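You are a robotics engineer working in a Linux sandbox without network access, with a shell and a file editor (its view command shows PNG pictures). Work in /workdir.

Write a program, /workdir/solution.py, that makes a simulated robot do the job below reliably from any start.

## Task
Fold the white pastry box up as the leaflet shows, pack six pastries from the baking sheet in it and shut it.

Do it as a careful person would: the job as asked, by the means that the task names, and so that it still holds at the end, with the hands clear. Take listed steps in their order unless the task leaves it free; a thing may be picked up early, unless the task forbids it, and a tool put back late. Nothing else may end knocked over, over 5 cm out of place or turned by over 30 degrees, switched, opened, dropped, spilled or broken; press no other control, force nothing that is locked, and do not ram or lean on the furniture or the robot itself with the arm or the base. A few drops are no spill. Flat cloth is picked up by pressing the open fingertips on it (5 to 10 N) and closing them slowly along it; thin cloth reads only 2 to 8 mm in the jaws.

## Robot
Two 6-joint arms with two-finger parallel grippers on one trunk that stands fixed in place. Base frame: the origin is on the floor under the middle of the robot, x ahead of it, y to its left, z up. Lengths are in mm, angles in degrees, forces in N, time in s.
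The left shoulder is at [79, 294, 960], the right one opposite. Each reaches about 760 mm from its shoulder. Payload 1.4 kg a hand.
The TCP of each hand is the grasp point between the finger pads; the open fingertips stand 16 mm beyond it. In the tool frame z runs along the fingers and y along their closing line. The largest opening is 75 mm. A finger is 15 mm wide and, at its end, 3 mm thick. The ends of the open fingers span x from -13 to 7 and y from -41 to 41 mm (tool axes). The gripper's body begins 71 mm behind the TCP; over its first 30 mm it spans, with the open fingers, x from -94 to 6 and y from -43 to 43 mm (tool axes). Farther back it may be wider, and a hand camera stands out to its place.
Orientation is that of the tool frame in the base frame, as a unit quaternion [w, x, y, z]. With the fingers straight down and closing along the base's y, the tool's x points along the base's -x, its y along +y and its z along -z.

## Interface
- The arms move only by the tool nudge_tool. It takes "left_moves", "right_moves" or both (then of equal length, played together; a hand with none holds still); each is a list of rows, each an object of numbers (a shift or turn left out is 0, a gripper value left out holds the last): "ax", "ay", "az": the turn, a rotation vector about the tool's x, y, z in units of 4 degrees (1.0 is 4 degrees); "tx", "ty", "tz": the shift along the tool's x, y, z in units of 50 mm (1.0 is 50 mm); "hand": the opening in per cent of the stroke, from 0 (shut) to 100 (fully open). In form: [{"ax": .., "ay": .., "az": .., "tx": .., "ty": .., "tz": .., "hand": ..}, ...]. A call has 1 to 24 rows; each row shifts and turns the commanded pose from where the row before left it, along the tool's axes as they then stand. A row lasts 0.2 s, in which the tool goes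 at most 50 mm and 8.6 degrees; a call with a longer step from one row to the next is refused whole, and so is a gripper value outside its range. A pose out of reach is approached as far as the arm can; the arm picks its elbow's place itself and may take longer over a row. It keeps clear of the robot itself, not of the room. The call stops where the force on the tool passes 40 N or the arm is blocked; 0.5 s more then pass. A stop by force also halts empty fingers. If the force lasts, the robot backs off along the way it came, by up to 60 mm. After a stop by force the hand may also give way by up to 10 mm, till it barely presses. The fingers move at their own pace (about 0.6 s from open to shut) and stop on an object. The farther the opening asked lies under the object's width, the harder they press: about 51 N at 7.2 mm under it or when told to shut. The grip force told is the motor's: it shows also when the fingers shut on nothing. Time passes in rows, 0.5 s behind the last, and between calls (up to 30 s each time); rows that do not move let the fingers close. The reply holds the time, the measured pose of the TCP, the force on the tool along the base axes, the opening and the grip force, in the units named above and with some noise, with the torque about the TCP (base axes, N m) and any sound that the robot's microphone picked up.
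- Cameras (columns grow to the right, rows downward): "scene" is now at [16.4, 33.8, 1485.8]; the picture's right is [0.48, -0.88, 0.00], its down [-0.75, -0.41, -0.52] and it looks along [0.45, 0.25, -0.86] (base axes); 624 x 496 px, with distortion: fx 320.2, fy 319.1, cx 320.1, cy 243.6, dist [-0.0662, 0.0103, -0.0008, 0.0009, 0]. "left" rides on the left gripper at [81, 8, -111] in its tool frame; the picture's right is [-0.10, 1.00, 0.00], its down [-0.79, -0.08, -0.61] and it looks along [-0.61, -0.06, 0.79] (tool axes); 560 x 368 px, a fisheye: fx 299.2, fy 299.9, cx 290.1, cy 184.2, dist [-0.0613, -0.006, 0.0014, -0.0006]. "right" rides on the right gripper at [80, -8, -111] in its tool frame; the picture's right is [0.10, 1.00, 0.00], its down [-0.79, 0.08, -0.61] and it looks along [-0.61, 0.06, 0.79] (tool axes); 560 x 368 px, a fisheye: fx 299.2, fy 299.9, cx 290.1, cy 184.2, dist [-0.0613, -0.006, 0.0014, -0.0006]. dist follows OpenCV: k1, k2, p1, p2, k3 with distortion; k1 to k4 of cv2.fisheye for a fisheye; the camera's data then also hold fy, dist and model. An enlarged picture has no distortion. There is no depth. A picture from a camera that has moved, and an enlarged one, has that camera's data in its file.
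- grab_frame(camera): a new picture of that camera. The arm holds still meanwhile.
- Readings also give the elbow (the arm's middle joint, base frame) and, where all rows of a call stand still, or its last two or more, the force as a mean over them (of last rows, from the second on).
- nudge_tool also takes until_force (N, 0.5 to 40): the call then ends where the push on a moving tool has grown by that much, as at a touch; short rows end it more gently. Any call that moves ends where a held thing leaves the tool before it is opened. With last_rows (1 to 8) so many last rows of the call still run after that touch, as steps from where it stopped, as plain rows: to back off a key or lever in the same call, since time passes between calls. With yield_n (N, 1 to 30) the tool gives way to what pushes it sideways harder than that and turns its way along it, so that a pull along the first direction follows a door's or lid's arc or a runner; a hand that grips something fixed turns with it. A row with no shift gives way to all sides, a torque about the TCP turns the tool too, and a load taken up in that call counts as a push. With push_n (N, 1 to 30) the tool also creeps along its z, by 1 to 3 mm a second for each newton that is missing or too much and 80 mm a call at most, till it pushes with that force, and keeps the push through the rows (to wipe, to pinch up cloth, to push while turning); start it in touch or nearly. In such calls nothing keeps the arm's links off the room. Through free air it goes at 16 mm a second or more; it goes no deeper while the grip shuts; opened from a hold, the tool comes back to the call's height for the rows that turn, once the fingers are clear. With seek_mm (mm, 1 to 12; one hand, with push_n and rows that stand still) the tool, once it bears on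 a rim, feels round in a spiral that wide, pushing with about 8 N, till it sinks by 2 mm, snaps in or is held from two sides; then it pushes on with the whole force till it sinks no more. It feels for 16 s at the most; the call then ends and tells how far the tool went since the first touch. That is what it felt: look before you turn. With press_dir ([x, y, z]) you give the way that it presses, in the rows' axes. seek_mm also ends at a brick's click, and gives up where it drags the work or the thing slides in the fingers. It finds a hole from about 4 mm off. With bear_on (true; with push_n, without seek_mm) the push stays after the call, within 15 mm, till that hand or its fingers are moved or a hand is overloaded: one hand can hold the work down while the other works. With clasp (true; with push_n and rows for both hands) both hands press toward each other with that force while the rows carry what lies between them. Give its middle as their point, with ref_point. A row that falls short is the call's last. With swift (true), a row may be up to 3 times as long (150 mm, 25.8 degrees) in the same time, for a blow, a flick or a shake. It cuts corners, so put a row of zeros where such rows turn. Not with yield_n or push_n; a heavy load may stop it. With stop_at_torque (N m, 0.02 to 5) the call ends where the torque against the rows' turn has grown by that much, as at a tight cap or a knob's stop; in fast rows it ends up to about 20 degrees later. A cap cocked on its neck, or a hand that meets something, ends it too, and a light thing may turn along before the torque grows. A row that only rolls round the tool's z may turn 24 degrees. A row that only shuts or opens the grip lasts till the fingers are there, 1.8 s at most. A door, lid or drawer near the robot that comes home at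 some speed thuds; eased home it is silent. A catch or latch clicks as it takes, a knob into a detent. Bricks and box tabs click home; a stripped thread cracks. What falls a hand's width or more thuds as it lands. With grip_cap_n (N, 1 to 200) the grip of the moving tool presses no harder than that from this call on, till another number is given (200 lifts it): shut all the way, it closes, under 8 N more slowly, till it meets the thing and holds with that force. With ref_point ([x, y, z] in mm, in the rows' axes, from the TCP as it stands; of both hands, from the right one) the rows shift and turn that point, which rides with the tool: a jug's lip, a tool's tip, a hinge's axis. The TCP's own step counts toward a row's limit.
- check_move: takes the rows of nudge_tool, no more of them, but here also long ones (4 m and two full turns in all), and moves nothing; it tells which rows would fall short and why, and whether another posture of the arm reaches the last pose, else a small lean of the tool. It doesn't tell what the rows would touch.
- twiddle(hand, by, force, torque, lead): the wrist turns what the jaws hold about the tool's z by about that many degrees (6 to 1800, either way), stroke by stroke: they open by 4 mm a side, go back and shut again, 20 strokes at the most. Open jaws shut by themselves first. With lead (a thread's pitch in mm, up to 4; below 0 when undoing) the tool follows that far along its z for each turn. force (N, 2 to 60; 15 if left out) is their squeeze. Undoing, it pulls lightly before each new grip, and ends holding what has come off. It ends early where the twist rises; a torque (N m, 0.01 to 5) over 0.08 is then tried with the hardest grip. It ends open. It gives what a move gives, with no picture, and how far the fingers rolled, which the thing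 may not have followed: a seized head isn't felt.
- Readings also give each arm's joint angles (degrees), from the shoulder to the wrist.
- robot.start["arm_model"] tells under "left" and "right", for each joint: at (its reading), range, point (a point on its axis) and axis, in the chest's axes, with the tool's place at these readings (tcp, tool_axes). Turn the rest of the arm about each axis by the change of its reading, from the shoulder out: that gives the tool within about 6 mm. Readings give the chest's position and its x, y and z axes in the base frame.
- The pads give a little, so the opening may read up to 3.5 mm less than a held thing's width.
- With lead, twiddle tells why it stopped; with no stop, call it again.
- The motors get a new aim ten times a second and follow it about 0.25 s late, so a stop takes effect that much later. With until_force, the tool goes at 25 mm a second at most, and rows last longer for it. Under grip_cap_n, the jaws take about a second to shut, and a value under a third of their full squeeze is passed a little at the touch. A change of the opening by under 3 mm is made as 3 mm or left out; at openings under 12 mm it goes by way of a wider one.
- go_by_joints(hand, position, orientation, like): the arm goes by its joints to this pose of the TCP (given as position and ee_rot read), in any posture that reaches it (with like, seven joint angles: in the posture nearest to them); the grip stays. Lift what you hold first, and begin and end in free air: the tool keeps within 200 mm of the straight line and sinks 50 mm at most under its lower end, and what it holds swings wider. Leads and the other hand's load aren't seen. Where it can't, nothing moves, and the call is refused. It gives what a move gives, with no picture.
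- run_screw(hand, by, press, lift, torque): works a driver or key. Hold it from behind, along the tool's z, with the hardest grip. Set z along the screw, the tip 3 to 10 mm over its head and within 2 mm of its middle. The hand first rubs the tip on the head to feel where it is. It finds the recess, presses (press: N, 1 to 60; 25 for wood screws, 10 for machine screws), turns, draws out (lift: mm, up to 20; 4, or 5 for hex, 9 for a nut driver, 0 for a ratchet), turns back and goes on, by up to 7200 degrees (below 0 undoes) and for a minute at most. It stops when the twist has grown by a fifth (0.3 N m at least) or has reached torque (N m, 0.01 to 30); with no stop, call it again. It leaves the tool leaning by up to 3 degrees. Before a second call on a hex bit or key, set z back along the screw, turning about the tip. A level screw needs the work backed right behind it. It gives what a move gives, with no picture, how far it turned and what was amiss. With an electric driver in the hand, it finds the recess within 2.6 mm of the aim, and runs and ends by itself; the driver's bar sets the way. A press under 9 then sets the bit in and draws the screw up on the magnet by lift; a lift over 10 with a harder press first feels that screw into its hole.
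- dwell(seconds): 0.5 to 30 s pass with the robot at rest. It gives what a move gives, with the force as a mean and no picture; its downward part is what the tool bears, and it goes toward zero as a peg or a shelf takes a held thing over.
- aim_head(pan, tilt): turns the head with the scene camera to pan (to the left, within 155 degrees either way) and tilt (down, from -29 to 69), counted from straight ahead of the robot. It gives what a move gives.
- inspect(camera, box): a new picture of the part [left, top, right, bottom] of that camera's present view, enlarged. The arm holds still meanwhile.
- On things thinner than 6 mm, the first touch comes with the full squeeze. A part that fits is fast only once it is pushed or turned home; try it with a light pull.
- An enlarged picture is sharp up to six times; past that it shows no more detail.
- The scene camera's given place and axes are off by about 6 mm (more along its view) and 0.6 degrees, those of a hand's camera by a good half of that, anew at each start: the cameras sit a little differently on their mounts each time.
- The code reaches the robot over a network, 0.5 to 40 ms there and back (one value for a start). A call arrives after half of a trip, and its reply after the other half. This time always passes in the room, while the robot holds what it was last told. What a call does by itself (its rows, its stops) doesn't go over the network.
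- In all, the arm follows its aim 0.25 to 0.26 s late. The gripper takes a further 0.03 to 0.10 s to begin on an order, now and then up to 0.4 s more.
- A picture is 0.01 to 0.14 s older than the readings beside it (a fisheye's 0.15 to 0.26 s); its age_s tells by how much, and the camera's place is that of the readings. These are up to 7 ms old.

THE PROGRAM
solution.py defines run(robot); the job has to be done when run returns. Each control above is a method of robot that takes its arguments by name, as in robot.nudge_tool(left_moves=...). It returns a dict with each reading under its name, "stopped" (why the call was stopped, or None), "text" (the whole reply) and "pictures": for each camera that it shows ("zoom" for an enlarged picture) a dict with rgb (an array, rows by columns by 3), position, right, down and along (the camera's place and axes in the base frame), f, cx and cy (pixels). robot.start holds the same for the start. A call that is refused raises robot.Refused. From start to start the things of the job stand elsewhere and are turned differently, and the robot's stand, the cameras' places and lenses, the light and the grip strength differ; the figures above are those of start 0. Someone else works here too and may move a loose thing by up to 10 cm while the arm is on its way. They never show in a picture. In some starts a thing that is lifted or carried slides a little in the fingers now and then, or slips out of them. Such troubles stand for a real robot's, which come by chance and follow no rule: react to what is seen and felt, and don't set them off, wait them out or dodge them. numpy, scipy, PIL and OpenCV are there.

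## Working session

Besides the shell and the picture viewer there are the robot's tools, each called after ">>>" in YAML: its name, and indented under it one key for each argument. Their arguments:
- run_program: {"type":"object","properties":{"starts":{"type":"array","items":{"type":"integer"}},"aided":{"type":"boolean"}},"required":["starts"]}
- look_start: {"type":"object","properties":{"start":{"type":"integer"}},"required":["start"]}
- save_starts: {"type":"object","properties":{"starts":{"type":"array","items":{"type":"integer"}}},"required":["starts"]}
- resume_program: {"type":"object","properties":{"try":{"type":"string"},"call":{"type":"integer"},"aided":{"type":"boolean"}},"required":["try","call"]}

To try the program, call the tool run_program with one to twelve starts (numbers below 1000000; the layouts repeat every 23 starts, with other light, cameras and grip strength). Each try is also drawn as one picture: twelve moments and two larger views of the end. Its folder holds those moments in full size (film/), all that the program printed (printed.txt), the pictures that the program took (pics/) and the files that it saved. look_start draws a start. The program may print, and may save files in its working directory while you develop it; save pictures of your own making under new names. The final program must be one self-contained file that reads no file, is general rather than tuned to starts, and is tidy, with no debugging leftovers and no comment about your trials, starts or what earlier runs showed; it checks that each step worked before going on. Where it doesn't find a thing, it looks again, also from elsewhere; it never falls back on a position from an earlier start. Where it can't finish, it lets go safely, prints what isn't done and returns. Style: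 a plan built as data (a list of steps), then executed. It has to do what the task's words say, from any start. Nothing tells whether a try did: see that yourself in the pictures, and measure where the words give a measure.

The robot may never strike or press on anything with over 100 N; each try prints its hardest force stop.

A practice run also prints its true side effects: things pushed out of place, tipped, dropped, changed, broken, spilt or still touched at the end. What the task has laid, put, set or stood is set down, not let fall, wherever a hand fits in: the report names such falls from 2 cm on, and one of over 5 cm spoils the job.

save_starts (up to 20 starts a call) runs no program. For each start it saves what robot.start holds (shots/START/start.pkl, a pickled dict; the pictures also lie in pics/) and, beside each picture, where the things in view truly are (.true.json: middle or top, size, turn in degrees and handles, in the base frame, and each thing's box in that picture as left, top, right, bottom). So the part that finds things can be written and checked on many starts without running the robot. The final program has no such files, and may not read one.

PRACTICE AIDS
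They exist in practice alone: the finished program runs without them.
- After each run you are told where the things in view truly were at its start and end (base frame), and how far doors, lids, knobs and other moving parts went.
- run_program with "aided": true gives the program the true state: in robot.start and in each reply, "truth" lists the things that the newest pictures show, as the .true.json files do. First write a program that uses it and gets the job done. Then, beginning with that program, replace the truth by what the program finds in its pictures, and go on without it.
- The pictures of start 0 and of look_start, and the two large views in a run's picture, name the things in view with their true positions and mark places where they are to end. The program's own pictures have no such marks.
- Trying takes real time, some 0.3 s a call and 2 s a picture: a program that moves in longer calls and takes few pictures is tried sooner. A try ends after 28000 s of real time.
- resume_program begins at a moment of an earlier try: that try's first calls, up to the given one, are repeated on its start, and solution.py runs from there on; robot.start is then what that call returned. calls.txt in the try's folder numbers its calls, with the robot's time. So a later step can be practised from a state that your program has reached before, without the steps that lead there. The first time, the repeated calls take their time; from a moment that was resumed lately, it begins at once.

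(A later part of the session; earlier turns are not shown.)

```bash
cd /workdir; sed -n 1,330p src/f_hands.py
```

```text
# ---------------------------------------------------------------- moves of the hands

WALL_HEIGHT, FLAP_LENGTH = 43.1, 35.1
SIDES = ("left side", "right side")
PRISED = 22                 # from this angle on the fingers get round a side
UPRIGHT = 89
PASTRY_GRIP = 3
LOW_CARRY, CARRY = 31, 62   # how high a pastry is lifted to clear the other pastries, and the walls
ROLLING = [((75, 3, 2), 15, 1.5), ((88, 10, 8), 15, 3.5), ((89, 25, 13), 17, 5), ((90, 44, 13), 20, 6),    # the front's three folds,
           ((90, 62, 15), 23, 7.5), ((90, 80, 18), 23, 10), ((90, 92, 26), 20, 12), ((90, 94, 42), 16, 11)]  # the finger's tilt and force
RAISING = [(28, 3, 28), (44, 7, 28), (60, 10, 28), (76, 11, 28), (88, 14, 32)]      # back wall, lid, and the pushing finger's tilt
SWINGING = [(90, 28, 38), (90, 43, 44), (90, 57, 46)]


def finger(side, gap):
    return TIP + Y * side * gap / 2


def above(aim, height=HOVER):
    return aim.idle().shifted(Z * max(height - aim.point[2], 0))


def arc(first, last, step):
    return np.linspace(first, last, 2 + int(abs(last - first) / step))


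@dataclass
class Grasp:
    """Where and how the fingers pinch a panel."""
    name: str
    length: float
    side: int
    along: float = 0.0
    slant: float = 0.0
    depth: float = 14.0

    def aim(self, box, fold, push=0.0, moment=0.0):
        crease = box.crease(self.name).slid(self.along)
        inward = crease.axis * np.sin(np.radians(self.slant)) - crease.way(fold) * np.cos(np.radians(self.slant))
        return Aim(crease.point(fold, self.length), frame(inward, self.side * crease.way(fold + 90)), 0,
                   TIP - Z * self.depth, -Z * push, crease.axis * moment)

    def entry(self, box, fold):
        """The open fingers astride the edge of the panel as it now stands."""
        angle, crease = box.fold(self.name), box.crease(self.name).slid(self.along)
        aside = self.depth * np.tan(np.radians(fold - angle))
        point = crease.point(angle, self.length) + crease.way(fold + 90) * aside / 2
        return replace(self.aim(box, fold), point=point, gap=22 + abs(aside))


class Hands:
    """What the hands do with the box; `seen` is its state at the last look, `box` its state as expected since."""

    def __init__(self, body, eyes):
        self.body, self.eyes = body, eyes
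        self.left, self.right = body.arms
        self.box = self.seen = None
        self.doubts = {}            # the range of each fold that may have changed since the last look
        self.pastries = []
        self.kept = 0.585           # the share of a long bend that a crease keeps

    def look(self):
        self.body.park(*self.body.arms)
        self.box = self.seen = self.eyes.find(self.seen, self.box, self.doubts)
        self.doubts, self.pastries = {}, self.eyes.pastries(self.box)
        self.body.things = self.box.cloud()

    def check_unmoved(self):
        if self.eyes.glance(self.box, self.doubts) is None:
            raise Failed("the box has been moved")

    def doubt(self, name, low, high):
        self.doubts = {**self.doubts, name: (low, high)}

    def expect(self, changes):
        self.box = self.box.folded(changes)
        self.body.things = self.box.cloud()

    def approach(self, goals):
        self.body.travel(goals)
        self.check_unmoved()

    def let_go(self):
        """Take all force off, open the hands that hold something, and draw them back and up."""
        for arm in self.body.arms:
            if arm.here().clearance(self.body.things) < 60 or arm.pose()[0][2] < HOVER:
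                loose = replace(arm.here(), gap=min(arm.gap + 24, STROKE) if arm.gap > 1 else 0)
                with suppress(Failed):
                    self.body.insist(arm, loose.shifted(Z), rest=3, grip_cap_n=25)
                with suppress(Failed):
                    self.body.insist(arm, loose.back(45), pace=12)
                with suppress(Failed):
                    self.body.insist(arm, arm.over(arm.aim, arm.aim.point[2] + 70), pace=15)

    def press(self, arm, aim):
        """Come down gently on the aim's point and take up its force."""
        self.body.go(arm, aim.idle().shifted(Z * 9))
        self.body.go(arm, aim.idle(), aim, pace=6)

    def unpress(self, arm):
        """Take the force off where the hand now is, then lift it."""
        self.body.insist(arm, replace(arm.aim.idle(), point=arm.pose(arm.aim.at)[0] + Z * 2), pace=15)
        self.body.go(arm, arm.over(arm.aim, TABLE + 70))

    def hold(self, arm, spots, others, force=9, leans=(30, 40, 50)):
        """Press the box on the table with the shut fingers, clear of the other hand's aims."""
        def aims(option):
            lean, swing, roll, spot = option
            point = self.box.at(*spot, CARD)
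            away = turn(Z * swing) @ unit((point - arm.points[0]) * vec(1, 1, 0))
            axes = frame(away * np.sin(np.radians(lean)) - Z * np.cos(np.radians(lean)), cross(Z, away)) @ turn(Z * roll)
            corners = TIP + np.array([(x, y, 0) for x in (-5, 6) for y in (-2.5, 2.5)])
            aim = Aim(point, axes, 0, corners[np.argmin(corners @ axes[2])], -Z * force)
            return [above(aim, TABLE + 70), aim]

        option = arm.best(product(leans, (0, 25, -25, 70, -70), (0, 180, 90, -90), spots), aims, others, self.box.cloud())
        over, aim = aims(option)
        self.approach({arm: over})
        self.press(arm, aim)
        log('  hold', option, arm.miss(), 'F', arm.push())  #D

    def pinch(self, entry, held, grip=25):
        """Go in along the fingers and shut them on the card."""
        arm = self.left
        self.body.go(arm, entry.back(30), entry, pace=20)
        self.body.go(arm, replace(entry, gap=0), rest=1, grip_cap_n=grip)
        self.body.go(arm, replace(held, gap=0), rest=2, pace=8)
        log('  pinch', arm.gap, arm.miss(), arm.push())  #D
        if not self.body.grips(arm, 1.2, 6):
            raise Failed("the fingers missed the card")

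    def release(self, aim, gap=40, back=45):
        self.body.go(self.left, aim)
        self.body.go(self.left, *[replace(aim, gap=gap)] * 3, aim.back(back, gap=gap))

    def take(self, names, length, folds, then, depth=14.0, things=None):
        """Pinch one of the panels by its edge, at one of the angles, so that the aims of then(grasp) are in reach."""
        box, width = self.box, 42 if length == WALL_HEIGHT else 25

        def aims(option):
            grasp, fold = option
            entry = grasp.entry(box, fold)
            return [entry.back(30), entry, grasp.aim(box, fold)] + then(grasp)

        options = [(Grasp(name, length, side, along, slant, depth), fold)
                   for fold, slant, along, name, side in product(folds, (0, 20, -20, 35, -35), (0, width, -width), names, (1, -1))
                   if -12 < fold - box.fold(name) < 38]
        grasp, fold = option = self.left.best(options, aims, things=things)
        log('  take', option)  #D
        over, entry, held = aims(option)[:3]
        self.approach({self.left: self.left.over(over, TABLE + 75)})
        self.doubt(grasp.name, box.fold(grasp.name) - 12, max(box.fold(grasp.name) + 12, fold + 8, 75))
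        self.pinch(entry, held)
        self.expect({grasp.name: fold})
        return grasp

    def swing(self, grasp, to, push=3, moment=0.0):
        """Fold the pinched panel to that angle."""
        self.body.go(self.left, *[grasp.aim(self.box, fold, push, moment) for fold in arc(self.box.fold(grasp.name), to, 15)[1:]], pace=20)
        self.expect({grasp.name: to})

    def drag_toward(self, goal, force=10):
        """Press the fingertips on the flat blank and slide it toward that place, which does not turn it."""
        arm, before = self.left, self.box
        goal = replace(before, x=goal.x, y=goal.y)
        friction = 0.4 * force * unit(goal.at(0, 0) - before.at(0, 0))

        def aims(option):
            lean, swing, spot = option
            first = Aim(before.at(*spot, CARD), downward(arm.bearing(before.at(*spot)) + swing, lean), 0, TIP + X * 6, -Z * force)
            last = replace(first, point=goal.at(*spot, CARD), force=first.force + friction)
            return [above(first, TABLE + 60), first, replace(first, force=last.force), last, above(last, TABLE + 60)]

        spots = [(0, 0), (0, 60), (0, -60), (55, 0), (-55, 0), (0, 170)]
        over, first, *path, _ = aims(arm.best(product((10, 20, 32), (0, 35, -35), spots), aims, things=before.cloud()))
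        self.approach({arm: over})
        self.press(arm, first)
        self.box = goal
        self.body.go(arm, *path, pace=18, rest=2)
        log('    dragged', arm.miss(), arm.push())  #D
        self.unpress(arm)

    def carry_toward(self, goal):
        """Slide the box by a side toward that pose, as far as one grasp allows."""
        route, before = self.eyes.room.route(self.box, goal), self.box
        walls = [name for name in SIDES if before.fold(name) >= PRISED]
        folds = (UPRIGHT,) if max(map(before.fold, walls)) > 60 else (35, 45, 55, 65, 75)
        for share, carried in product((1, 0.7, 0.45, 0.25), (UPRIGHT, 70) if len(folds) > 1 else folds):
            poses = route[:int(np.ceil(share * len(route)))]
            with suppress(OutOfReach):
                grasp = self.take(walls, WALL_HEIGHT, folds, lambda grasp: [grasp.aim(pose, carried) for pose in [before] + poses]
                                  + [grasp.aim(poses[-1], carried).back(45)], things=before.cloud(*SIDES))
                break
        else:
            raise OutOfReach("the left hand cannot slide the box")
        self.swing(grasp, carried, 1)
        self.body.go(self.left, *[grasp.aim(pose, carried) for pose in poses], pace=20)
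        self.box = poses[-1]
        self.expect({grasp.name: max(before.fold(grasp.name), 0.52 * carried)})
        self.release(grasp.aim(self.box, carried))

    def lever(self, name, force=17):
        """Prise a side up by its edge while the other fingertip holds the card down behind its crease."""
        arm, angle = self.left, self.box.fold(name)
        flat = angle < 5
        back = 8.5 if flat else min(40, STROKE - 7 - WALL_HEIGHT * np.cos(np.radians(angle)))
        crease = self.box.crease(name)
        anchor = crease.origin - back * crease.out + Z * (CARD / 2)

        def reach(fold):
            edge = crease.point(fold, WALL_HEIGHT) - anchor
            return np.hypot(edge @ crease.out, edge[2]), np.arctan2(edge[2], edge @ crease.out)

        span, rise = reach(angle)
        height = span * np.sin(rise + (np.arcsin(CARD / span) if flat else 0))
        stroke = [(np.degrees(rise - np.arcsin(height / span)), np.sqrt(span ** 2 - height ** 2))
                  for span, rise in map(reach, np.arange(angle, 91, 5))]
        stroke = [(lean, gap) for lean, gap in stroke if lean <= (34 if flat else 40)]
        (first, opening), (last, _) = stroke[0], stroke[-1]
        wide = min(STROKE, opening + 9)

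        def aim(option, lean, gap, spread, push, pull=0.0):
            along, side = option
            axes = turn(crease.axis * lean) @ frame(-Z, side * crease.out)
            return Aim(anchor + Z + along * crease.axis, axes, gap, finger(-side, spread), -push * (Z + pull * crease.out))

        toward = -np.sign(crease.axis @ (crease.origin - arm.points[0]))
        options = [(toward * along, side) for along in (25, 0, -25, 50, -50) for side in (1, -1)
                   if lookup(self.eyes.room.free, crease.slid(toward * along).point(0, WALL_HEIGHT + 10)) > 12
                   and lookup(self.eyes.room.inside, anchor + toward * along * crease.axis) > 25]
        option = arm.best(options, lambda option: [aim(option, lean, wide, wide, force) for lean in (first - 1, last)],
                          things=self.box.cloud(*family(name)))
        self.approach({arm: above(aim(option, first - 1, wide, wide, 0), TABLE + 70)})
        self.doubt(name, angle - 5, angle + 35)
        self.press(arm, aim(option, first - 1, wide, wide, force))
        self.body.insist(arm, aim(option, first, opening - 9, opening, force, 0.25), rest=2, grip_cap_n=15 if flat else 9)
        log('  lever', option, angle, 'gap', arm.gap, 'exp', opening, arm.miss())  #D
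        tight = np.clip(opening - arm.gap, -3, 6) + (6 if flat else 2.5)
        self.body.go(arm, *[aim(option, lean, gap - tight, gap, force, 0.25) for lean, gap in stroke[1::2] + stroke[-1:]], pace=20)
        self.body.wait(2)
        self.body.insist(arm, aim(option, last, STROKE, STROKE, 0.6 * force), pace=15)
        self.body.go(arm, aim(option, last, STROKE, STROKE, 0), pace=15, rest=1)
        self.expect({name: angle + 15})

    def bend_side(self, name, to):
        """Bend a side well past upright and keep it there a while, so that it springs back less far."""
        rest, ears = self.kept * to, family(name)[1:]
        for most in (to, to - 4, to - 8, to - 14):
            with suppress(OutOfReach):
                grasp = self.take([name], WALL_HEIGHT, (UPRIGHT, 75, 65, 55, 45, 35),
                                  lambda grasp: [grasp.aim(self.box, most, 8), grasp.aim(self.box, rest)], things=self.box.cloud(*family(name)))
                break
        else:
            raise OutOfReach(f"the left hand cannot bend the {name}")
        self.doubt(name, 15, 115)
        for ear in ears:
            self.doubt(ear, -30, 15)
        self.swing(grasp, 115, 4)
        self.swing(grasp, most, 7)
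        log('    bent', to, most, self.left.miss(), turn_of(self.left.pose()[1] @ self.left.aim.axes.T))  #D
        self.body.wait(10 + min(2 * (to - most), 20))
        self.swing(grasp, rest + 2, 2)
        self.expect(dict.fromkeys(ears, -10))
        self.release(grasp.aim(self.box, rest + 2))

    def bend_ear(self, name, to):
        """Pinch an ear from above and roll the hand about its crease, while the other hand holds the blank."""
        arm, angle, rest = self.left, max(self.box.fold(name), self.box.fold(name) / 4), self.kept * to + 3
        upright = self.box.folded({PANELS[name].parent: UPRIGHT})
        spot = (143 if "right" in name else -143, 104 if "back" in name else -105, CARD / 2)

        def aim(side, fold, gap=0):
            box = upright.folded({name: fold})
            return Aim(box.on(name, spot), frame(-Z, side * box.crease(name).way(fold + 90)), gap, TIP - vec(7, 0, 11))

        def roll(side, first, last):
            return [aim(side, fold) for fold in arc(first, last, 14)]

        side = arm.best([1, -1], lambda way: [aim(way, angle).back(35)] + roll(way, angle, to)[::2] + [aim(way, to)])
        entry = replace(aim(side, angle, 26), point=self.box.on(name, spot))
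        path = arm.swing_to(entry.back(35), self.body.things) + roll(side, angle, to)
        self.hold(self.right, [(u, v) for v in (-140, -155) for u in (0, -45, 45, -80, 80)], path)
        self.body.travel({arm: entry.back(35)})
        self.doubt(name, self.box.fold(name) - 10, 120)
        self.doubt(PANELS[name].parent, 62, 100)
        self.pinch(entry, aim(side, angle))
        self.body.go(arm, *roll(side, angle, to), pace=20)
        log('    bent', to, arm.miss(), turn_of(arm.pose()[1] @ arm.aim.axes.T))  #D
        self.body.wait(10)
        self.body.go(arm, *roll(side, to, rest), pace=20)
        self.release(aim(side, rest), 24, 35)
        self.expect({name: rest - 3})
        self.body.park(arm)
        self.unpress(self.right)

    def tip_up(self, name, to, seconds, push=7):
        """Hold the box by a side and tip it onto its flat front or back wall, so that the table folds that wall."""
        arm, box, crease = self.left, self.box, self.box.crease(name)

        def grasp(option):
            slant, wall = option
            way = np.sign(box.crease(wall).axis @ crease.out)
            side = 1 if Grasp(wall, WALL_HEIGHT, 1).aim(box, UPRIGHT).axes[:, 0] @ crease.out < 0 else -1
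            return Grasp(wall, WALL_HEIGHT, side, way * 20.7, way * slant, 25)

        def tipped(option, angle, force=push):
            return grasp(option).aim(box, UPRIGHT).turned(crease.origin, -crease.axis * angle, force=-Z * force)

        def aims(option):
            entry = replace(grasp(option).entry(box, UPRIGHT), gap=26)
            return [entry.back(40), entry, tipped(option, 0, 0)] + [tipped(option, angle) for angle in np.linspace(0, to, 7)]

        option = arm.best(product((38, 42, 34), SIDES[:1]), aims)
        over, entry, held, *path = aims(option)
        log('  tip', option)  #D
        self.approach({arm: above(over, TABLE + 90)})
        self.body.go(arm, over)
        self.doubt(name, box.fold(name) - 5, 0.8 * to)
        self.doubt(option[1], 78, 100)
        self.pinch(entry, held, grip=200)
        self.body.go(arm, *path, pace=14)
        self.body.wait(seconds)
        down = ((0.82, 5), (0.66, 3), (0.44, 0), (0.22, 0), (0, 0))
        self.body.go(arm, *[tipped(option, share * to, force) for share, force in down], pace=14)
        self.release(held, 30, 40)
        self.expect({name: 0.56 * to if seconds > 5 else 0.36 * to})

    def roll_over(self):
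```

```bash
cd /workdir; sed -n 330,665p src/f_hands.py
```

```text
    def roll_over(self):
        """Push the inner wall over with one fingertip, slide down it, squeeze it against the front wall and press its tabs home."""
        arm, box = self.right, self.box
        crease, now = box.crease("front wall"), [box.fold(name) for name in ROLLED]

        def fingertip(option, point, tilt, gap, force):
            lean, _, side = option
            axes = turn(-crease.axis * tilt) @ turn(box.axes[:, 1] * lean) @ frame(-Z, -side * crease.out)
            return Aim(point, axes, gap, finger(side, gap) + X * (6 if axes[2, 0] < 0 else -5), force)

        def pushing(option, stage, tilt, force):
            front, top, inner = folds = np.maximum(stage, now)
            point = box.folded(dict(zip(ROLLED, folds))).on("inner wall", (option[1], -153, 0))
            gap = 62 if top < 85 else (CARD / 2 + (crease.origin - point) @ crease.out) / np.cos(np.radians(tilt)) + 8 * (inner < 30)
            return fingertip(option, point, tilt, gap, force * (crease.way(np.mean([stage, folds]) * 3 + 90) if top < 70 else -Z))

        def astride(option, gap, force):
            return fingertip(option, box.at(option[1], gap - 77.5, CARD), 0, gap, -Z * force)

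        def aims(option):
            path = [pushing(option, *stage) for stage in [(now, 15, 0)] + ROLLING]
            near = path[0].shifted(36 * crease.out - 3 * Z)
            return [near.shifted(Z * 50), near] + path + [astride(option, 27, 14), astride(option, 9, 6)]

        option = arm.best(product((-20, -30, -40), (-25, -55, 0), (1, -1)), lambda option: aims(option)[::-1],
                          things=box.cloud(*ROLLED, *FRONT_EARS))
        log('  roll', option)  #D
        over, near, touch, *path, _, clamp = aims(option)
        pressing = self.on_wall_top(clamp)
        self.hold(self.left, [(u, 35) for u in (0, 30, -30)], aims(option), 18, (12, 20))
        self.body.travel({arm: over})
        self.doubts = {**self.doubts, "front wall": (40, 100), "wall top": (-3, 105), "inner wall": (-3, 115)}
        drift, gain = self.body.guide(arm, near, np.zeros(3), np.eye(3)), 1.0
        self.body.go(arm, touch.shifted(drift), pace=12, grip_cap_n=25)
        log('    near', drift, arm.miss() @ box.axes)  #D
        for aim in path:
            self.body.insist(arm, aim.shifted(drift, force=aim.force * gain), pace=8)
            log('    gain', gain, 'miss', arm.miss() @ box.axes, 'F', arm.push() @ box.axes, 'gap', arm.gap, aim.gap, spy(self, 'fw wt iw'))  #D
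            if aim.gap == 62:
                gain = np.clip(0.5 * gain + 0.5 * (arm.push() @ unit(aim.force)) / np.linalg.norm(aim.force), 0.8, 1.8)
        for gap, force in ((27, 7), (24, 10), (21, 10)):
            self.body.guide(arm, astride(option, gap, force), drift, np.array([Z]), pace=8)
            log('    down', box.local(arm.pose(arm.aim.at)[0]), 'F', arm.push() @ box.axes, 'gap', arm.gap, spy(self, 'fw wt iw'))  #D
            self.body.grip(arm, 0, 200)
            self.body.insist(arm, clamp.shifted(drift, gap=0), pace=8, rest=2)
            log('    squeezed', arm.gap, box.local(arm.pose(arm.aim.at)[0]), spy(self, 'fw wt iw'))  #D
            if self.body.grips(arm, 6, 12):
                break
        else:
            raise Failed("the inner wall does not go over")
        self.press_tabs(pressing)
        loose = arm.aim.idle()
        self.body.go(arm, loose, loose.back(60), pace=20)
        self.expect(ROLLED)

    def on_wall_top(self, clamp):
        """The left fingertips across the top of the rolled wall, beside the hand that clamps it."""
        def aims(option):
            pitch, lean, u, side = option
            axes = turn(self.box.axes @ vec(-pitch, lean, 0)) @ frame(-Z, side * self.box.axes[:, 0])
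            aim = Aim(self.box.at(u, -71.5, WALL_HEIGHT + 4), axes, 0, TIP + Y * 2.5 * np.sign(-axes[2, 1]), -Z * 20)
            return [aim.idle().shifted(Z * 30), aim]

        option = self.left.best(product((0, 10, 20), (0, 10, 20), (60, 85, 35), (1, -1)), aims, [clamp])
        log('  top', option)  #D
        return aims(option)

    def press_tabs(self, aims):
        """Press on the clamped wall, open the clamp, and press ever harder till the tabs click."""
        left, (over, pressing), clicks = self.left, aims, self.body.clicks
        self.unpress(left)
        self.body.travel({left: over})
        drift = self.body.guide(left, pressing.idle().shifted(Z * 9), np.zeros(3), np.eye(3))
        self.body.insist(left, pressing.shifted(drift, force=-Z * 15), pace=8)
        log('    pressed', self.right.gap, self.box.local(left.pose(pressing.at)[0]), spy(self, 'fw wt iw'))  #D
        self.body.grip(self.right, 30, 25, 4)
        log('    opened', self.box.local(left.pose(pressing.at)[0]), spy(self, 'fw wt iw'))  #D
        for force in (19, 23, 26, 29):
            if self.body.clicks < clicks + 2:
                self.body.insist(left, pressing.shifted(drift, force=-Z * force), pace=8, rest=3)
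                log('    pressed', force, self.box.local(left.pose(pressing.at)[0]), self.body.reply.get('left_contact_force'), spy(self, 'fw wt iw'))  #D
        self.unpress(left)
        self.body.park(left)

    def bend_flap(self, name, to, moment):
        """Pinch a flap of the raised lid, rock the box back till the lid lies on the table and bend the flap well over."""
        arm, box, rest = self.left, self.box, self.kept * to
        crease, raised = box.crease("back wall"), box.fold("back wall")
        flat = box.folded({"back wall": 0, "lid": 0})
        tray = crease.origin + (box.cloud(*family("back wall")) - crease.origin) @ turn(crease.axis * raised)
        folds = [fold for fold in (25, 36) if fold > box.fold(name) - 5] or [box.fold(name)]

        def rocked(grasp, share, first, last, push=0):
            shape = flat.folded({"back wall": raised * (1 - share), "lid": box.fold("lid") * (1 - share)})
            return grasp.aim(shape, first + (last - first) * share, push * share, moment * push * share / 6)

        def aims(grasp):
            return [grasp.aim(flat, fold, 8, moment) for fold in (60, min(to, 105), to - 7)] + [
                rocked(grasp, 0.5, rest, rest), grasp.aim(box, rest), replace(grasp.aim(box, rest), gap=36).back(40)]

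        grasp = self.take([name], FLAP_LENGTH, folds, aims, 12, np.vstack([tray, flat.cloud(name, "lid")]))
        start, shares = self.box.fold(name), arc(0, raised, 10)[1:] / raised
        self.doubt(name, box.fold(name) - 10, rest + 25)
        self.doubt("back wall", raised - 15, raised + 8)
        self.body.go(arm, *[rocked(grasp, share, start, 70, 6) for share in shares], pace=20, grip_cap_n=200)
        self.box = flat.folded({name: 70})
        self.swing(grasp, to, 8, moment)
        log('    bent', to, arm.miss() @ box.axes, arm.push() @ box.axes)  #D
        self.body.wait(10)
        self.swing(grasp, rest + 3, 2)
        self.body.go(arm, *[rocked(grasp, 1 - share, rest, rest + 3) for share in shares], pace=20)
        self.box = box
        self.expect({name: rest})
        self.release(grasp.aim(self.box, rest), 36, 40)

    def pastry_ways(self, source, target):
        """The hand that moves a pastry best, with its aims round the pastry and over its place in the box."""
        walls = self.box.cloud()
        things = np.vstack([walls] + [place + PASTRY for place in self.pastries if np.linalg.norm(place - source) > 1])

        def aim(arm, point, lean, swing, gap):
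            """The fingers close across the way they lean, their lower corners just over the pastry's foot."""
            axes = downward(arm.bearing(point) + swing, lean)
            at = vec(-1, 0, 10)
            corner = (TIP + X * 6 - at) @ axes[2]
            return Aim(point + Z * (3.5 - PASTRY_HEIGHT / 2 - corner), axes, gap, at)

        def in_sight(arm, aim):
            camera = aim.back(60).tcp() + aim.axes @ arm.camera[0]
            return cKDTree(walls).query(np.linspace(source + Z * 10, camera, 30))[0].min() > 10

        def way(arm, point, lean, gap, seen):
            aims = [aim(arm, point, lean, swing, gap) for swing in (0, 20, -20, 40, -40, 65, -65, 90, -90)]
            return arm.best([aim for aim in aims if not seen or in_sight(arm, aim)],
                            lambda aim: [aim.back(60), aim, aim.shifted(Z * CARRY)], things=things)

        choices = []
        for lean, arm in product((15, 24, 32, 40), (self.right, self.left)):
            trial = copy(arm)
            with suppress(OutOfReach):
                ways = way(trial, source, lean, 58 if self.box.holds(source) else 68, True), way(trial, target + Z * 2, lean, 50, False)
                choices.append((trial.tightest, arm, *ways))
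                if trial.tightest > 8:
                    break
        if not choices:
            raise OutOfReach("no hand reaches both the pastry and its place in the box")
        margin, arm, picking, placing = max(choices, key=lambda choice: choice[0])
        arm.tightest = margin
        log('  pastry', arm.name, 'lean', np.degrees(np.arccos(-picking.axes[2, 2])), margin, source, self.box.local(target))  #D
        return arm, picking, placing

    def pick_pastry(self, arm, picking, source):
        """Close the fingers softly on the pastry; returns the aim at which they hold it."""
        self.approach({arm: picking.back(60)})
        picking = picking.shifted(self.eyes.pastry_near(arm, source) - source)
        drift = self.body.guide(arm, picking.back(28), np.zeros(3), np.eye(3), 1, 20)
        drift = self.body.guide(arm, picking, drift, np.eye(3))
        log('    at', picking.point, arm.miss(), drift)  #D
        self.body.go(arm, picking.shifted(drift, gap=0), rest=14, grip_cap_n=PASTRY_GRIP)
        log('    grip', arm.gap, self.body.reply.get(arm.name + '_gripper_force'))  #D
        if not self.body.grips(arm, 25, 52):
            raise Failed("the fingers missed the pastry")
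        return arm.aim

    def carry_in(self, arm, held, placing):
        """Carry the pastry low over the table, and lift it only to pass the box's wall."""
        inside = replace(placing, gap=0).shifted(Z * LOW_CARRY)
        line = [held.shifted(Z * LOW_CARRY).toward(inside, share) for share in np.linspace(0, 1, 13)]
        low = line[:1] + list(takewhile(lambda aim: aim.clearance(self.body.things) > 50 and arm.margin([aim]) > 1
                                        and self.eyes.room.spare(aim.hull()) > 0, line[1:]))
        self.body.go(arm, low[0], pace=15)
        self.body.go(arm, low[-1])
        try:
            self.check_unmoved()
        except Failed:
            self.body.go(arm, low[0], held.shifted(Z * 2), pace=20)
            raise
        high = [aim.shifted(Z * (CARRY - LOW_CARRY) * (not self.box.holds(held.point))) for aim in line[len(low) - 1:]]
        if arm.margin(high) > 1 and all(aim.clearance(self.body.things) > 3 and self.eyes.room.spare(aim.hull()) > 0 for aim in high):
            self.body.go(arm, high[0], high[-1], inside, pace=28)
        else:
            log('    by joints', len(low), arm.margin(high))  #D
            self.body.go(arm, high[0])
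            self.body.travel({arm: high[-1]})
            self.body.go(arm, inside, pace=25)

    def lay_pastry(self, arm, placing):
        drift = self.body.guide(arm, arm.aim, np.zeros(3), np.eye(3))
        self.body.go(arm, placing.shifted(drift, gap=0), pace=10)
        gap = min(max(arm.gap, 36) + 11, 56)
        log('    set', arm.gap, arm.miss() + drift, arm.push())  #D
        self.body.go(arm, placing.shifted(drift, gap=gap), rest=3)
        self.body.go(arm, placing.back(55).shifted(drift, gap=gap), pace=15)

    def lid_tool(self, tilt, lean):
        """Tool axes that close across the lid's crease, the fingers pointing back by tilt and to the left by lean."""
        crease = self.box.crease("back wall")
        return turn(crease.axis * tilt) @ turn(crease.out * lean) @ frame(-Z, crease.out)

    def lifting(self, wall, lid, tilt):
        """One fingertip behind the flap keeps the back wall and the lid at these angles."""
        crease, flap = self.box.crease("back wall"), self.box.fold("lid flap") + 2
        shape = self.box.folded({"back wall": wall, "lid": lid, "lid flap": flap})
        point, normal = shape.on("lid flap", (70, 278, 0)), shape.crease("lid flap").way(flap + 90)
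        lever = cross(crease.axis, point - shape.crease("lid" if wall > 80 else "back wall").origin) @ normal
        return Aim(point, self.lid_tool(-tilt, min(0, 1.2 * (tilt - 38))), 0, TIP - Y * 2, normal * 160 / lever)

    def behind(self, wall, lid):
        """The fingertip a little way off the flap."""
        touch = self.lifting(wall, lid, 28)
        return touch.idle().shifted(-18 * unit(touch.force))

    def raise_lid(self, *further):
        """Swing the back wall upright by the lid's flap while the other hand holds the front wall; returns the hand's allowance."""
        left, right, box = self.left, self.right, self.box
        back, now = box.axes[:, 1], (box.fold("back wall"), box.fold("lid"))
        stages = [(wall, max(lid, now[1]), tilt) for wall, lid, tilt in RAISING if wall > min(now[0] + 4, 87)]

        def clamp(option):
            aim = Aim(box.at(option[1], -73.3, 28), self.lid_tool(0, option[0]), 26)
            return [aim.back(45), aim]

        over, held = clamp(right.best(product((-35, -25, -45), (-60, -40, -78)), clamp, things=box.on("left side", FACES["left side"])))
        near = left.best([self.behind(*now)], lambda near: [near] + [self.lifting(*stage) for stage in (*stages, *further)])
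        self.approach({right: above(over, TABLE + 100), left: left.over(near.shifted(back * 10), near.point[2] + 45)})
        self.doubts = {**self.doubts, "back wall": (now[0] - 5, 98), "lid": (now[1] - 5, 100), "lid flap": (10, 100)}
        self.body.go(right, over, held, pace=20)
        self.body.go(right, replace(held, gap=0), rest=1, grip_cap_n=40)
        self.body.go(right, replace(held, gap=0, force=-4 * Z), pace=10)
        drift = self.body.guide(left, near, np.zeros(3), np.array([back, Z]), pace=20)
        for stage in stages:
            drift = self.body.guide(left, self.lifting(*stage), drift, np.array([back, Z]), 1)
            log('    raised', vec(*stage), left.miss() @ box.axes, spy(self, 'bw l lf'))  #D
        return drift

    def unclamp(self):
        loose = replace(self.right.aim.idle(), gap=26)
        away = loose.back(20).shifted(Z * 12)
        self.body.go(self.right, loose, loose, loose, away, away.shifted(Z * 20 - self.box.axes[:, 1] * 90))

    def stand_back_wall(self):
        """Keep the back wall upright a while, then let it sink back as far as it will."""
        drift = self.raise_lid()
        self.body.wait(10)
        rest = self.behind(38, 6)
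        self.body.go(self.left, *[self.lifting(*stage).shifted(drift) for stage in RAISING[-2:0:-1]], rest, pace=14)
        self.body.go(self.left, self.left.over(rest.shifted(self.box.axes[:, 1] * 10), rest.point[2] + 60))
        self.unclamp()
        self.expect({"back wall": 46, "lid": 11})

    def swing_lid(self):
        """Bring the lid over the box, and leave it held there by the left fingertip."""
        drift, plane = self.raise_lid(*SWINGING), np.array([self.box.axes[:, 1], Z])
        self.unclamp()
        for stage in SWINGING:
            drift = self.body.guide(self.left, self.lifting(*stage), drift, plane, 1 + 2 * (stage == SWINGING[-1]))
            log('    raised', vec(*stage), self.left.miss() @ self.box.axes, spy(self, 'bw l lf'))  #D
        self.expect({"back wall": 90, "lid": SWINGING[-1][1]})

    def tuck(self):
        """Take the lid over with one fingertip and push its flap in with the other, while the left hand backs the box."""
        self.box = self.lid_seen(self.box.fold("lid"))
        left, right, box = self.left, self.right, self.box
        hinge, back, lid = box.crease("lid"), box.axes[:, 1], box.fold("lid")
        bending = [(63, 44, 38, 0), (66, 42, 27, 0), (66, 29, 27, 0.4), (66, 19, 27, 1), (66, 9, 27, 2.6),
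                   (67, -7, 27, 7.5), (73, -6, 25, 8), (79, -5, 24, 8)]

        def astride(option, lid, ahead, depth, push=0.0, down=1.2):
            """The front fingertip is that far ahead of the lid's edge and under its face; the rear one lies on the lid."""
            lean, u = option
            point = box.folded({"lid": lid}).on("lid", (u, 263 + ahead, depth))
            axes = self.lid_tool(np.degrees(np.arcsin(depth / STROKE)) + lid - 90, lean)
            weight = down * hinge.way(lid + 90)
            return Aim(point, axes, STROKE, finger(-1, STROKE) + X * 5, weight - push * hinge.way(lid), cross(STROKE * axes[:, 1] / 1000, weight))

        def taking(option, lid, down=0.0):
            return astride(option, lid, 15, 64, 0, down)

        def aims(option):
            first = taking(option, lid - 4)
            return [first.shifted(Z * 30 - back * 85), first.shifted(Z * 25), first, astride(option, 91, 2, -4, 0, 12)] + [
                astride(option, *stage) for stage in bending]

        def backing(tilt, force):
            axes = turn(-hinge.axis * tilt) @ frame(-Z, cross(-Z, back))
            return Aim(box.at(option[1], 78, 33), axes, 50, TIP - X * 4, -force * (back + 0.3 * Z))

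        def backs(tilt):
            return [backing(tilt, 0).shifted(Z * 70 + back * 30), backing(tilt, 0).shifted(back * 20), backing(tilt, 16)]

        option = right.best(product((-25, -30, -35, -40), (-50, -40)), aims)
        stop = left.best([42, 35, 50], backs, aims(option)[2:])
        log('  tuck', option, stop, right.margin(aims(option)))  #D
        before, over, first = aims(option)[:3]
        self.body.travel({right: before})
        self.body.go(right, over, pace=20)
        log('    over', right.miss() @ box.axes, spy(self, 'bw l lf'))  #D
        drift = self.body.guide(right, first, np.zeros(3), np.array([back, Z]))
        log('    first', drift @ box.axes, right.miss() @ box.axes, spy(self, 'bw l lf'))  #D
        self.body.go(right, taking(option, lid + 1).shifted(drift), pace=8)
        log('    touch', right.miss() @ box.axes, spy(self, 'bw l lf'))  #D
        self.body.move({right: [taking(option, lid + 1, 1.2).shifted(drift)], left: [left.aim.idle().shifted(Z * 10)]}, pace=6)
        self.body.go(left, left.aim.shifted(Z * 30 + back * 60), pace=20)
        log('    handed', spy(self, 'bw l lf'))  #D
        self.body.travel({left: backs(stop)[0]})
        self.body.go(left, backs(stop)[1], backing(stop, 0.5), pace=15)
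        lower = 0.0
        for stage in bending:
            aim, way = astride(option, *stage), hinge.way(stage[0] + 90)
            self.body.persist({right: [aim.shifted(drift - lower * way)], left: [backing(stop, max(0.5, aim.force @ back))]},
                              pace=1.3 if 0.5 < stage[3] < 3 else 8, grip_cap_n=200)
            miss = right.pose(aim.at)[0] + lower * way - aim.point
            drift = drift - 0.7 * (miss - (miss @ hinge.axis) * hinge.axis if stage[3] < 1 else (miss @ way) * way)
            log('    bend', vec(*stage), 'miss', vec(miss @ hinge.way(stage[0]), miss @ way), 'F', right.push() @ box.axes, spy(self, 'bw l lf'))  #D
            if stage == bending[0]:
                lower = (hinge.origin - right.pose(finger(1, STROKE) + X * 5)[0]) @ hinge.way(self.lid_seen(stage[0]).fold("lid") + 90) - CARD / 2
                lower = np.clip(lower, -4, 7)
                log('    lower', lower)  #D
        drift = drift - lower * way
        self.body.persist({right: [astride(option, 80, 0, 23, 0, 2).shifted(drift)], left: [backing(stop, 0.5)]}, pace=8)
        for stage in ((82, 2, 7, 0, 2), (86, 2, 2, 0, 4), (90, 2, -3, 0, 8)):
            self.body.insist(right, astride(option, *stage).shifted(drift), pace=6)
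            log('    home', stage[0], right.push() @ box.axes, spy(self, 'bw l lf'))  #D
        self.body.insist(left, backing(stop, 4), pace=8)
        self.body.wait(10)
        self.body.insist(left, backing(stop, 0), pace=8)
        self.body.go(left, *backs(stop)[1::-1], pace=15)
        self.expect({"back wall": 88, "lid": 94, "lid flap": 85})
        self.unpress(right)

    def lid_seen(self, expected):
        """The box as it shows while a hand holds its lid at about that angle."""
        seen = self.eyes.glance(self.box.folded({"lid": expected}), {"lid": (expected - 12, expected + 12), "lid flap": (45, 85)})
        if seen is None:
            raise Failed("the box has slid away")
        return seen.folded({"back wall": 90, "lid": seen.fold("lid") + seen.fold("back wall") - 90})
```

```bash
cd /workdir; cat src/e_eyes.py
```

```text
# ---------------------------------------------------------------- pastries

PASTRY_HEIGHT = 19.0
PASTRY = np.array([(radius * np.cos(a), radius * np.sin(a), z) for radius, z in ((16, -9), (19.5, -5), (21, 0), (19.5, 4), (13, 9))
                   for a in np.arange(32) * np.pi / 16])
SHEET_FLOOR = TABLE + 4


def find_pastries(view, middle, reach, cell):
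    """Middles of the round, golden things within reach of a point, with the tint of each."""
    steps = np.arange(-reach, reach + cell, cell)
    level = SHEET_FLOOR + PASTRY_HEIGHT / 2
    grid = np.dstack([*np.meshgrid(middle[0] + steps, middle[1] + steps, indexing="ij"), np.full((len(steps),) * 2, level)])
    pixels = view.pixels(grid)
    tint, red, _ = (sample(image, pixels) for image in colours(view))
    seen = (sample(view.hidden, pixels, 1) == 0).astype(np.float32)
    offsets = np.arange(-int(36 / cell), int(36 / cell) + 1) * cell
    radius = np.hypot(offsets, offsets[:, None])

    def mean(image, shape):
        shape = shape.astype(np.float32) / shape.sum()
        share = cv2.filter2D(seen, -1, shape, borderType=cv2.BORDER_CONSTANT)
        return np.where(share > 0.4, cv2.filter2D(image * seen, -1, shape, borderType=cv2.BORDER_CONSTANT) / (share + 1e-6), np.nan)

    disc, ring = radius < 17, (radius > 27) & (radius < 35)
    core = mean(tint, disc)
    contrast = np.nan_to_num((mean(tint, ring) - core) * (mean(red, disc) < np.median(red) + 0.2)) * seen
    found = []
    while contrast.max() > 0.25:
        peak = np.unravel_index(np.argmax(contrast), contrast.shape)
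        away = np.linalg.norm(grid - grid[peak], axis=-1)
        dough = np.argwhere((away < 29) & (tint < core[peak] + 0.4 * contrast[peak]) & (seen > 0))
        found.append((grid[0, 0] + cell * np.r_[(dough.mean(0)), 0], core[peak]))
        contrast[away < 36] = 0
    return found


def fit_pastry(view, place, reach=20):
    """The middle near that place at which a pastry's outline fits the picture best, or None."""
    rim, steps = PASTRY[ConvexHull(view.pixels(place + PASTRY)).vertices], np.arange(-reach, reach + 1.0)
    middles, image = place + np.array(list(product(steps, steps, [0]))), card_map(view)
    inner, outer = (view.pixels(middles[:, None] + rim * scale) for scale in (0.88, 1.12))
    fit = (np.clip(sample(image, outer) - sample(image, inner), 0, 0.4) * (sample(view.hidden, outer, 1) == 0)).mean(1)
    return middles[fit.argmax()] if fit.max() > 0.23 else None


# ---------------------------------------------------------------- measuring the arms' errors

@dataclass
class HandShot:
    """A hand camera's picture with what is needed to place it once the arm's errors are known."""
    arm: Arm
    angles: np.ndarray
    read: View

    def view(self, offset, mount):
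        tcp, axes = self.arm.chain(self.angles + offset)[:2]
        place, frame = self.arm.camera
        return replace(self.read, place=tcp + axes @ (place + mount[:3]), axes=axes @ turn(mount[3:]) @ frame)


def viewpoints(arm, box, count=8):
    """Widely differing poses from which the hand's camera sees the box, in a short order."""
    random, found, cloud = np.random.default_rng(1), [], box.cloud()
    for _ in range(2500):
        seen = box.at(random.uniform(-60, 60), random.uniform(-110, 110), 0)
        axes = downward(arm.bearing(seen) + random.uniform(-75, 75), random.uniform(-20, 30), random.uniform(-50, 50))
        along = axes @ arm.camera[1][:, 2]
        aim = Aim(seen - along * random.uniform(220, 330) + axes @ (TIP - arm.camera[0]), axes, STROKE)
        hull = aim.hull()
        free = hull[:, 2].min() > TABLE + 55 and hull[:, 0].min() > 200 and arm.room.spare(hull) > 25 and aim.clearance(cloud) > 35
        if along[2] < -0.55 and free:
            angles = arm.angles_for(aim, None, 12)
            found += [(aim, angles[0])] if angles else []
        if len(found) == 80:
            break
    if len(found) < count:
        raise Failed(f"the {arm.name} hand cannot look at the box")
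    angles = np.array([q for _, q in found])
    picked = [np.argmin(np.linalg.norm(angles - angles.mean(0), axis=1))]
    while len(picked) < count:
        picked.append(np.argmax(np.linalg.norm(angles[:, None] - angles[picked], axis=-1).min(1)))
    order = [picked.pop(0)]
    while picked:
        order.append(picked.pop(np.argmin(np.abs(angles[picked] - angles[order[-1]]).max(1))))
    return [found[index][0] for index in order]


def fit_arms(arms, sightings, box):
    """Joint offsets and camera mounts, and the blank's true pose, from views that were fitted with the blank at `box`."""
    spread = np.r_[np.tile([1, 0.8, 0.8, 2, 1.5, 2, 3, 3, 3, 0.3, 0.3, 0.3], 2), 15, 15, 2]
    roots = [np.linalg.cholesky(np.linalg.inv(np.linalg.inv(fit.information) + np.diag([0.6] * 3 + [0.15] * 3) ** 2)).T
             for _, fit in sightings]

    def split(values):
        return {arm: (values[12 * i:12 * i + 6], values[12 * i + 6:12 * i + 12]) for i, arm in enumerate(arms)}, box.moved(values[24:])

    def misfit(values):
        errors, true_box = split(values)
        parts = [values / spread]
        for (shot, fit), root in zip(sightings, roots):
            view = shot.view(*errors[shot.arm])
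            shift = box.at(true_box.local(view.place)) - fit.view.place
            parts.append(root @ np.r_[shift, turn_of(box.axes @ true_box.axes.T @ view.axes @ fit.view.axes.T)])
        return np.concatenate(parts)

    result = least_squares(misfit, np.zeros(len(spread)), x_scale=spread, loss="soft_l1", f_scale=2.0, max_nfev=12)
    log('  arms rms', np.sqrt(np.mean(result.fun[len(spread):] ** 2)), 'n', len(sightings), result.x[:6], result.x[12:18], result.x[24:])  #D
    return split(result.x)


# ---------------------------------------------------------------- looking

HEAD_POSES = [(14, 58), (30, 58), (-5, 58), (14, 45), (14, 68)]
HEAD_ERROR = [10, 10, 8, 0.7, 0.7, 1.2]


class Eyes:
    """The cameras, and what they have shown of the table."""

    def __init__(self, body):
        self.body = body
        self.error = np.zeros(6)        # what the head camera's given pose is off by
        self.room = self.wide = None

    def placed(self, picture):
        view = View.of(picture).moved(self.error)
        view.hidden = paint(view, [part for arm in self.body.arms for part in arm_parts(arm)], 2)
        return view

    def overview(self):
        self.wide = self.placed(self.body.robot.grab_frame(camera="scene")["pictures"]["scene"])
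        return self.wide

    def close_up(self, box):
        pixels = self.wide.pixels(np.vstack([box.on(name, FACES[name]) for name in PANELS]))
        size = vec(*self.wide.rgb.shape[1::-1])
        half = size * min(0.5, ((np.ptp(pixels, axis=0) / 2 + 12) / size).max())
        middle = np.clip((pixels.min(0) + pixels.max(0)) / 2, half, size - half)
        corners = [int(value) for value in (*(middle - half), *(middle + half))]
        return self.placed(self.body.robot.inspect(camera="scene", box=corners)["pictures"]["zoom"])

    def hand_shot(self, arm):
        view = View.of(self.body.robot.grab_frame(camera=arm.name)["pictures"][arm.name])
        axes = view.axes @ arm.camera[1].T
        tcp = view.place - axes @ arm.camera[0]
        view.hidden = paint(view, [part @ axes.T + tcp for part in hand_parts(arm.gap)], 9)
        arm.note(tcp, axes, arm.q)
        return HandShot(arm, arm.true_angles() - arm.offset, view)

    def chart(self, box):
        self.room = Room(self.overview())
        self.room.update(self.wide, box)
        for arm in self.body.arms:
            arm.room = self.room

    def survey(self):
        """Find the flat blank, wherever it lies."""
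        for pan, tilt in HEAD_POSES:
            self.body.take(self.body.robot.aim_head(pan=pan, tilt=tilt))
            room = Room(self.overview())
            for pose in room.search(self.wide, Box(430, 200, 0), np.arange(0, 360, 5), 400)[:2]:
                view = self.close_up(pose)
                box = fit_box(room, view, pose, {}, (14, 9, 5, 3)).box
                if fit_view(room, view, box, HEAD_ERROR).good(120):
                    self.chart(box)
                    return box
        raise Failed("the blank is not to be seen")

    def lies_still(self, box):
        fit = fit_box(self.room, self.close_up(box), box, {}, (14, 9, 5, 3))
        return fit.box.apart(box) < 5 and fit_view(self.room, fit.view, box, HEAD_ERROR).good(120)

    def calibrate(self, box):
        """Look at the flat blank from both hands, and bring the arms and the head's camera into one frame by it."""
        body, sightings = self.body, []
        for arm in body.arms:
            good = []
            for aim in viewpoints(arm, box):
                body.travel({arm: aim}, rest=1)
                shot = self.hand_shot(arm)
                fit = fit_view(self.room, shot.view(arm.offset, arm.mount), box, [10, 10, 10, 3, 3, 3])
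                log('  ', arm.name, fit.matched, fit.expected, fit.view.place - shot.read.place)  #D
                good += [(shot, fit)] if fit.good(80, 0.35) else []
            body.park(arm)
            if len(good) < 4 or not self.lies_still(box):
                raise Failed(f"the {arm.name} hand did not see the blank where it lay")
            sightings += good
        errors, true_box = fit_arms(body.arms, sightings, box)
        for arm in body.arms:
            arm.offset, arm.mount = errors[arm]
            arm.aim = Aim(*arm.pose(), arm.gap)
        view = self.close_up(box)
        change = true_box.axes @ box.axes.T
        view = replace(view, place=true_box.at(box.local(view.place)), axes=change @ view.axes)
        fit, given = fit_view(self.room, view, true_box, HEAD_ERROR), View.of(view.lens)
        self.error = np.r_[fit.view.place - given.place, turn_of(fit.view.axes @ given.axes.T)]
        log('  head', self.error, fit.matched, fit.expected)  #D
        self.chart(true_box)
        return true_box

    def measure(self, view, box, doubts):
        """Fit the box to the picture; `doubts` gives the range of each fold that may have changed."""
        first = fit_box(self.room, view, box, {}, (12, 8, 5), apart_from(doubts))
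        box = first.box if first.good(70, 0.5) else fit_box(self.room, view, box, {}, (12, 8, 5)).box
        for name in filter(doubts.get, NAMES):
            box = box.folded({name: scan_fold(self.room, view, box, name, *doubts[name])})
        locked = box.locked()
        loose = {name: 4 if name in doubts else 1.5 for name in NAMES if (name in doubts or box.fold(name)) and name not in locked}
        return fit_box(self.room, view, box.folded(locked), loose, (5, 3, 2, 2))

    def guesses(self, shapes):
        """Rounds of poses to fit from: where the box should lie, then its silhouettes nearby, then anywhere."""
        yield shapes
        for turns, radius, count in ((np.arange(-30, 31, 6), 160, 2), (np.arange(0, 360, 5), 400, 6)):
            yield from zip(*[self.room.search(self.wide, shape, turns, radius)[:count] for shape in shapes])

    def remeasure(self, fit):
        """The fit, or a clearly better one in which any of the folds has changed."""
        folds = {name: (angle - 30, angle + 30) for name, angle in fit.box.folds.items() if angle and name not in fit.box.locked()}
        other = self.measure(fit.view, fit.box, folds)
        return other if other.merit() > fit.merit() + 6 else fit

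    def find(self, last, box, doubts):
        """The box as it now is, given how it last showed and how it should be by now."""
        changes = {name: box.fold(name) - last.fold(name) for name in doubts}
        shares = (0, 0.5, 1) if max(map(abs, changes.values()), default=0) > 6 else (0,)
        shapes = [box.folded({name: box.fold(name) - share * change for name, change in changes.items()}) for share in shares]
        self.overview()
        best = framed = None
        for number, poses in enumerate(self.guesses(shapes)):
            fits = []
            for pose in poses:
                if framed is None or pose.apart(framed) > 50:
                    view, framed = self.close_up(pose), pose
                starts = [pose] + ([scan_pose(self.room, view, pose, apart_from(doubts))] if number else [])
                fits += [self.measure(view, start, doubts) for start in starts]
                if max(fits, key=Fit.merit).good(150, 0.9):
                    break
            fit = max(fits, key=Fit.merit)
            fit = fit if fit.good(150, 0.95) else self.remeasure(fit)
            best = max(fit, best or fit, key=Fit.merit)
            self.quality = best.matched, best.expected  #D
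            if best.good(100, 0.68 if number else 0.9):
                self.room.update(self.wide, best.box)
                return best.box
        raise Failed("the box is not to be seen")

    def glance(self, box, doubts):
        """The box as far as it shows past the hands, or None where it is not as expected."""
        fit = self.measure(self.close_up(box), box, doubts)
        self.quality = fit.matched, fit.expected  #D
        if fit.expected < 50:
            return box
        return fit.box if fit.good(0, 0.5) and fit.box.apart(box) < 8 else None

    def resting(self, view, box, found):
        """The pastries among those found that lie on the table, each at the level of what it lies on."""
        def floor(place):
            return TABLE + CARD if box.holds(place) else SHEET_FLOOR if lookup(self.room.free, place) < -26 else TABLE

        return [view.onto(place, floor(place) + PASTRY_HEIGHT / 2) for place, _ in found
                if lookup(self.room.inside, place) > 10 or box.holds(place)]

    def pastries(self, box):
        """The pastries that the last overview shows."""
        found = find_pastries(self.wide, (450, 50), 520, CELL / 2)
        return self.resting(self.wide, box, [(place, tint) for place, tint in found if tint < self.room.tint - 0.12])

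    def hand_view(self, arm):
        self.body.go(arm, arm.aim, rest=1)
        return self.hand_shot(arm).view(arm.offset, arm.mount)

    def pastry_near(self, arm, place):
        """The pastry in front of the hand, as its camera sees it."""
        seen = fit_pastry(self.hand_view(arm), place)
        if seen is None:
            raise Failed("the pastry is no longer there")
        return seen

    def hidden_pastry(self, box, known):
        """A pastry about the box that the head does not see, sought with the hands' cameras."""
        for arm in self.body.arms:
            for aim in viewpoints(arm, box, 4):
                self.body.travel({arm: aim})
                view = self.hand_view(arm)
                for place in self.resting(view, box, find_pastries(view, box.at(0, 0), 220, CELL / 2)):
                    if all(np.linalg.norm(place - other) > 35 for other in known) and fit_pastry(view, place, 8) is not None:
                        self.body.park(arm)
                        return place
            self.body.park(arm)
        raise Failed("no further pastry is to be seen")


class Foresight:
    """Stands in for the eyes in a rehearsal: everything is as expected."""

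    def __init__(self, room):
        self.room = room

    def glance(self, box, doubts):
        return box

    def pastry_near(self, arm, place):
        return place

    def hidden_pastry(self, box, known):
        return box.at(0, -150, PASTRY_HEIGHT / 2)
```

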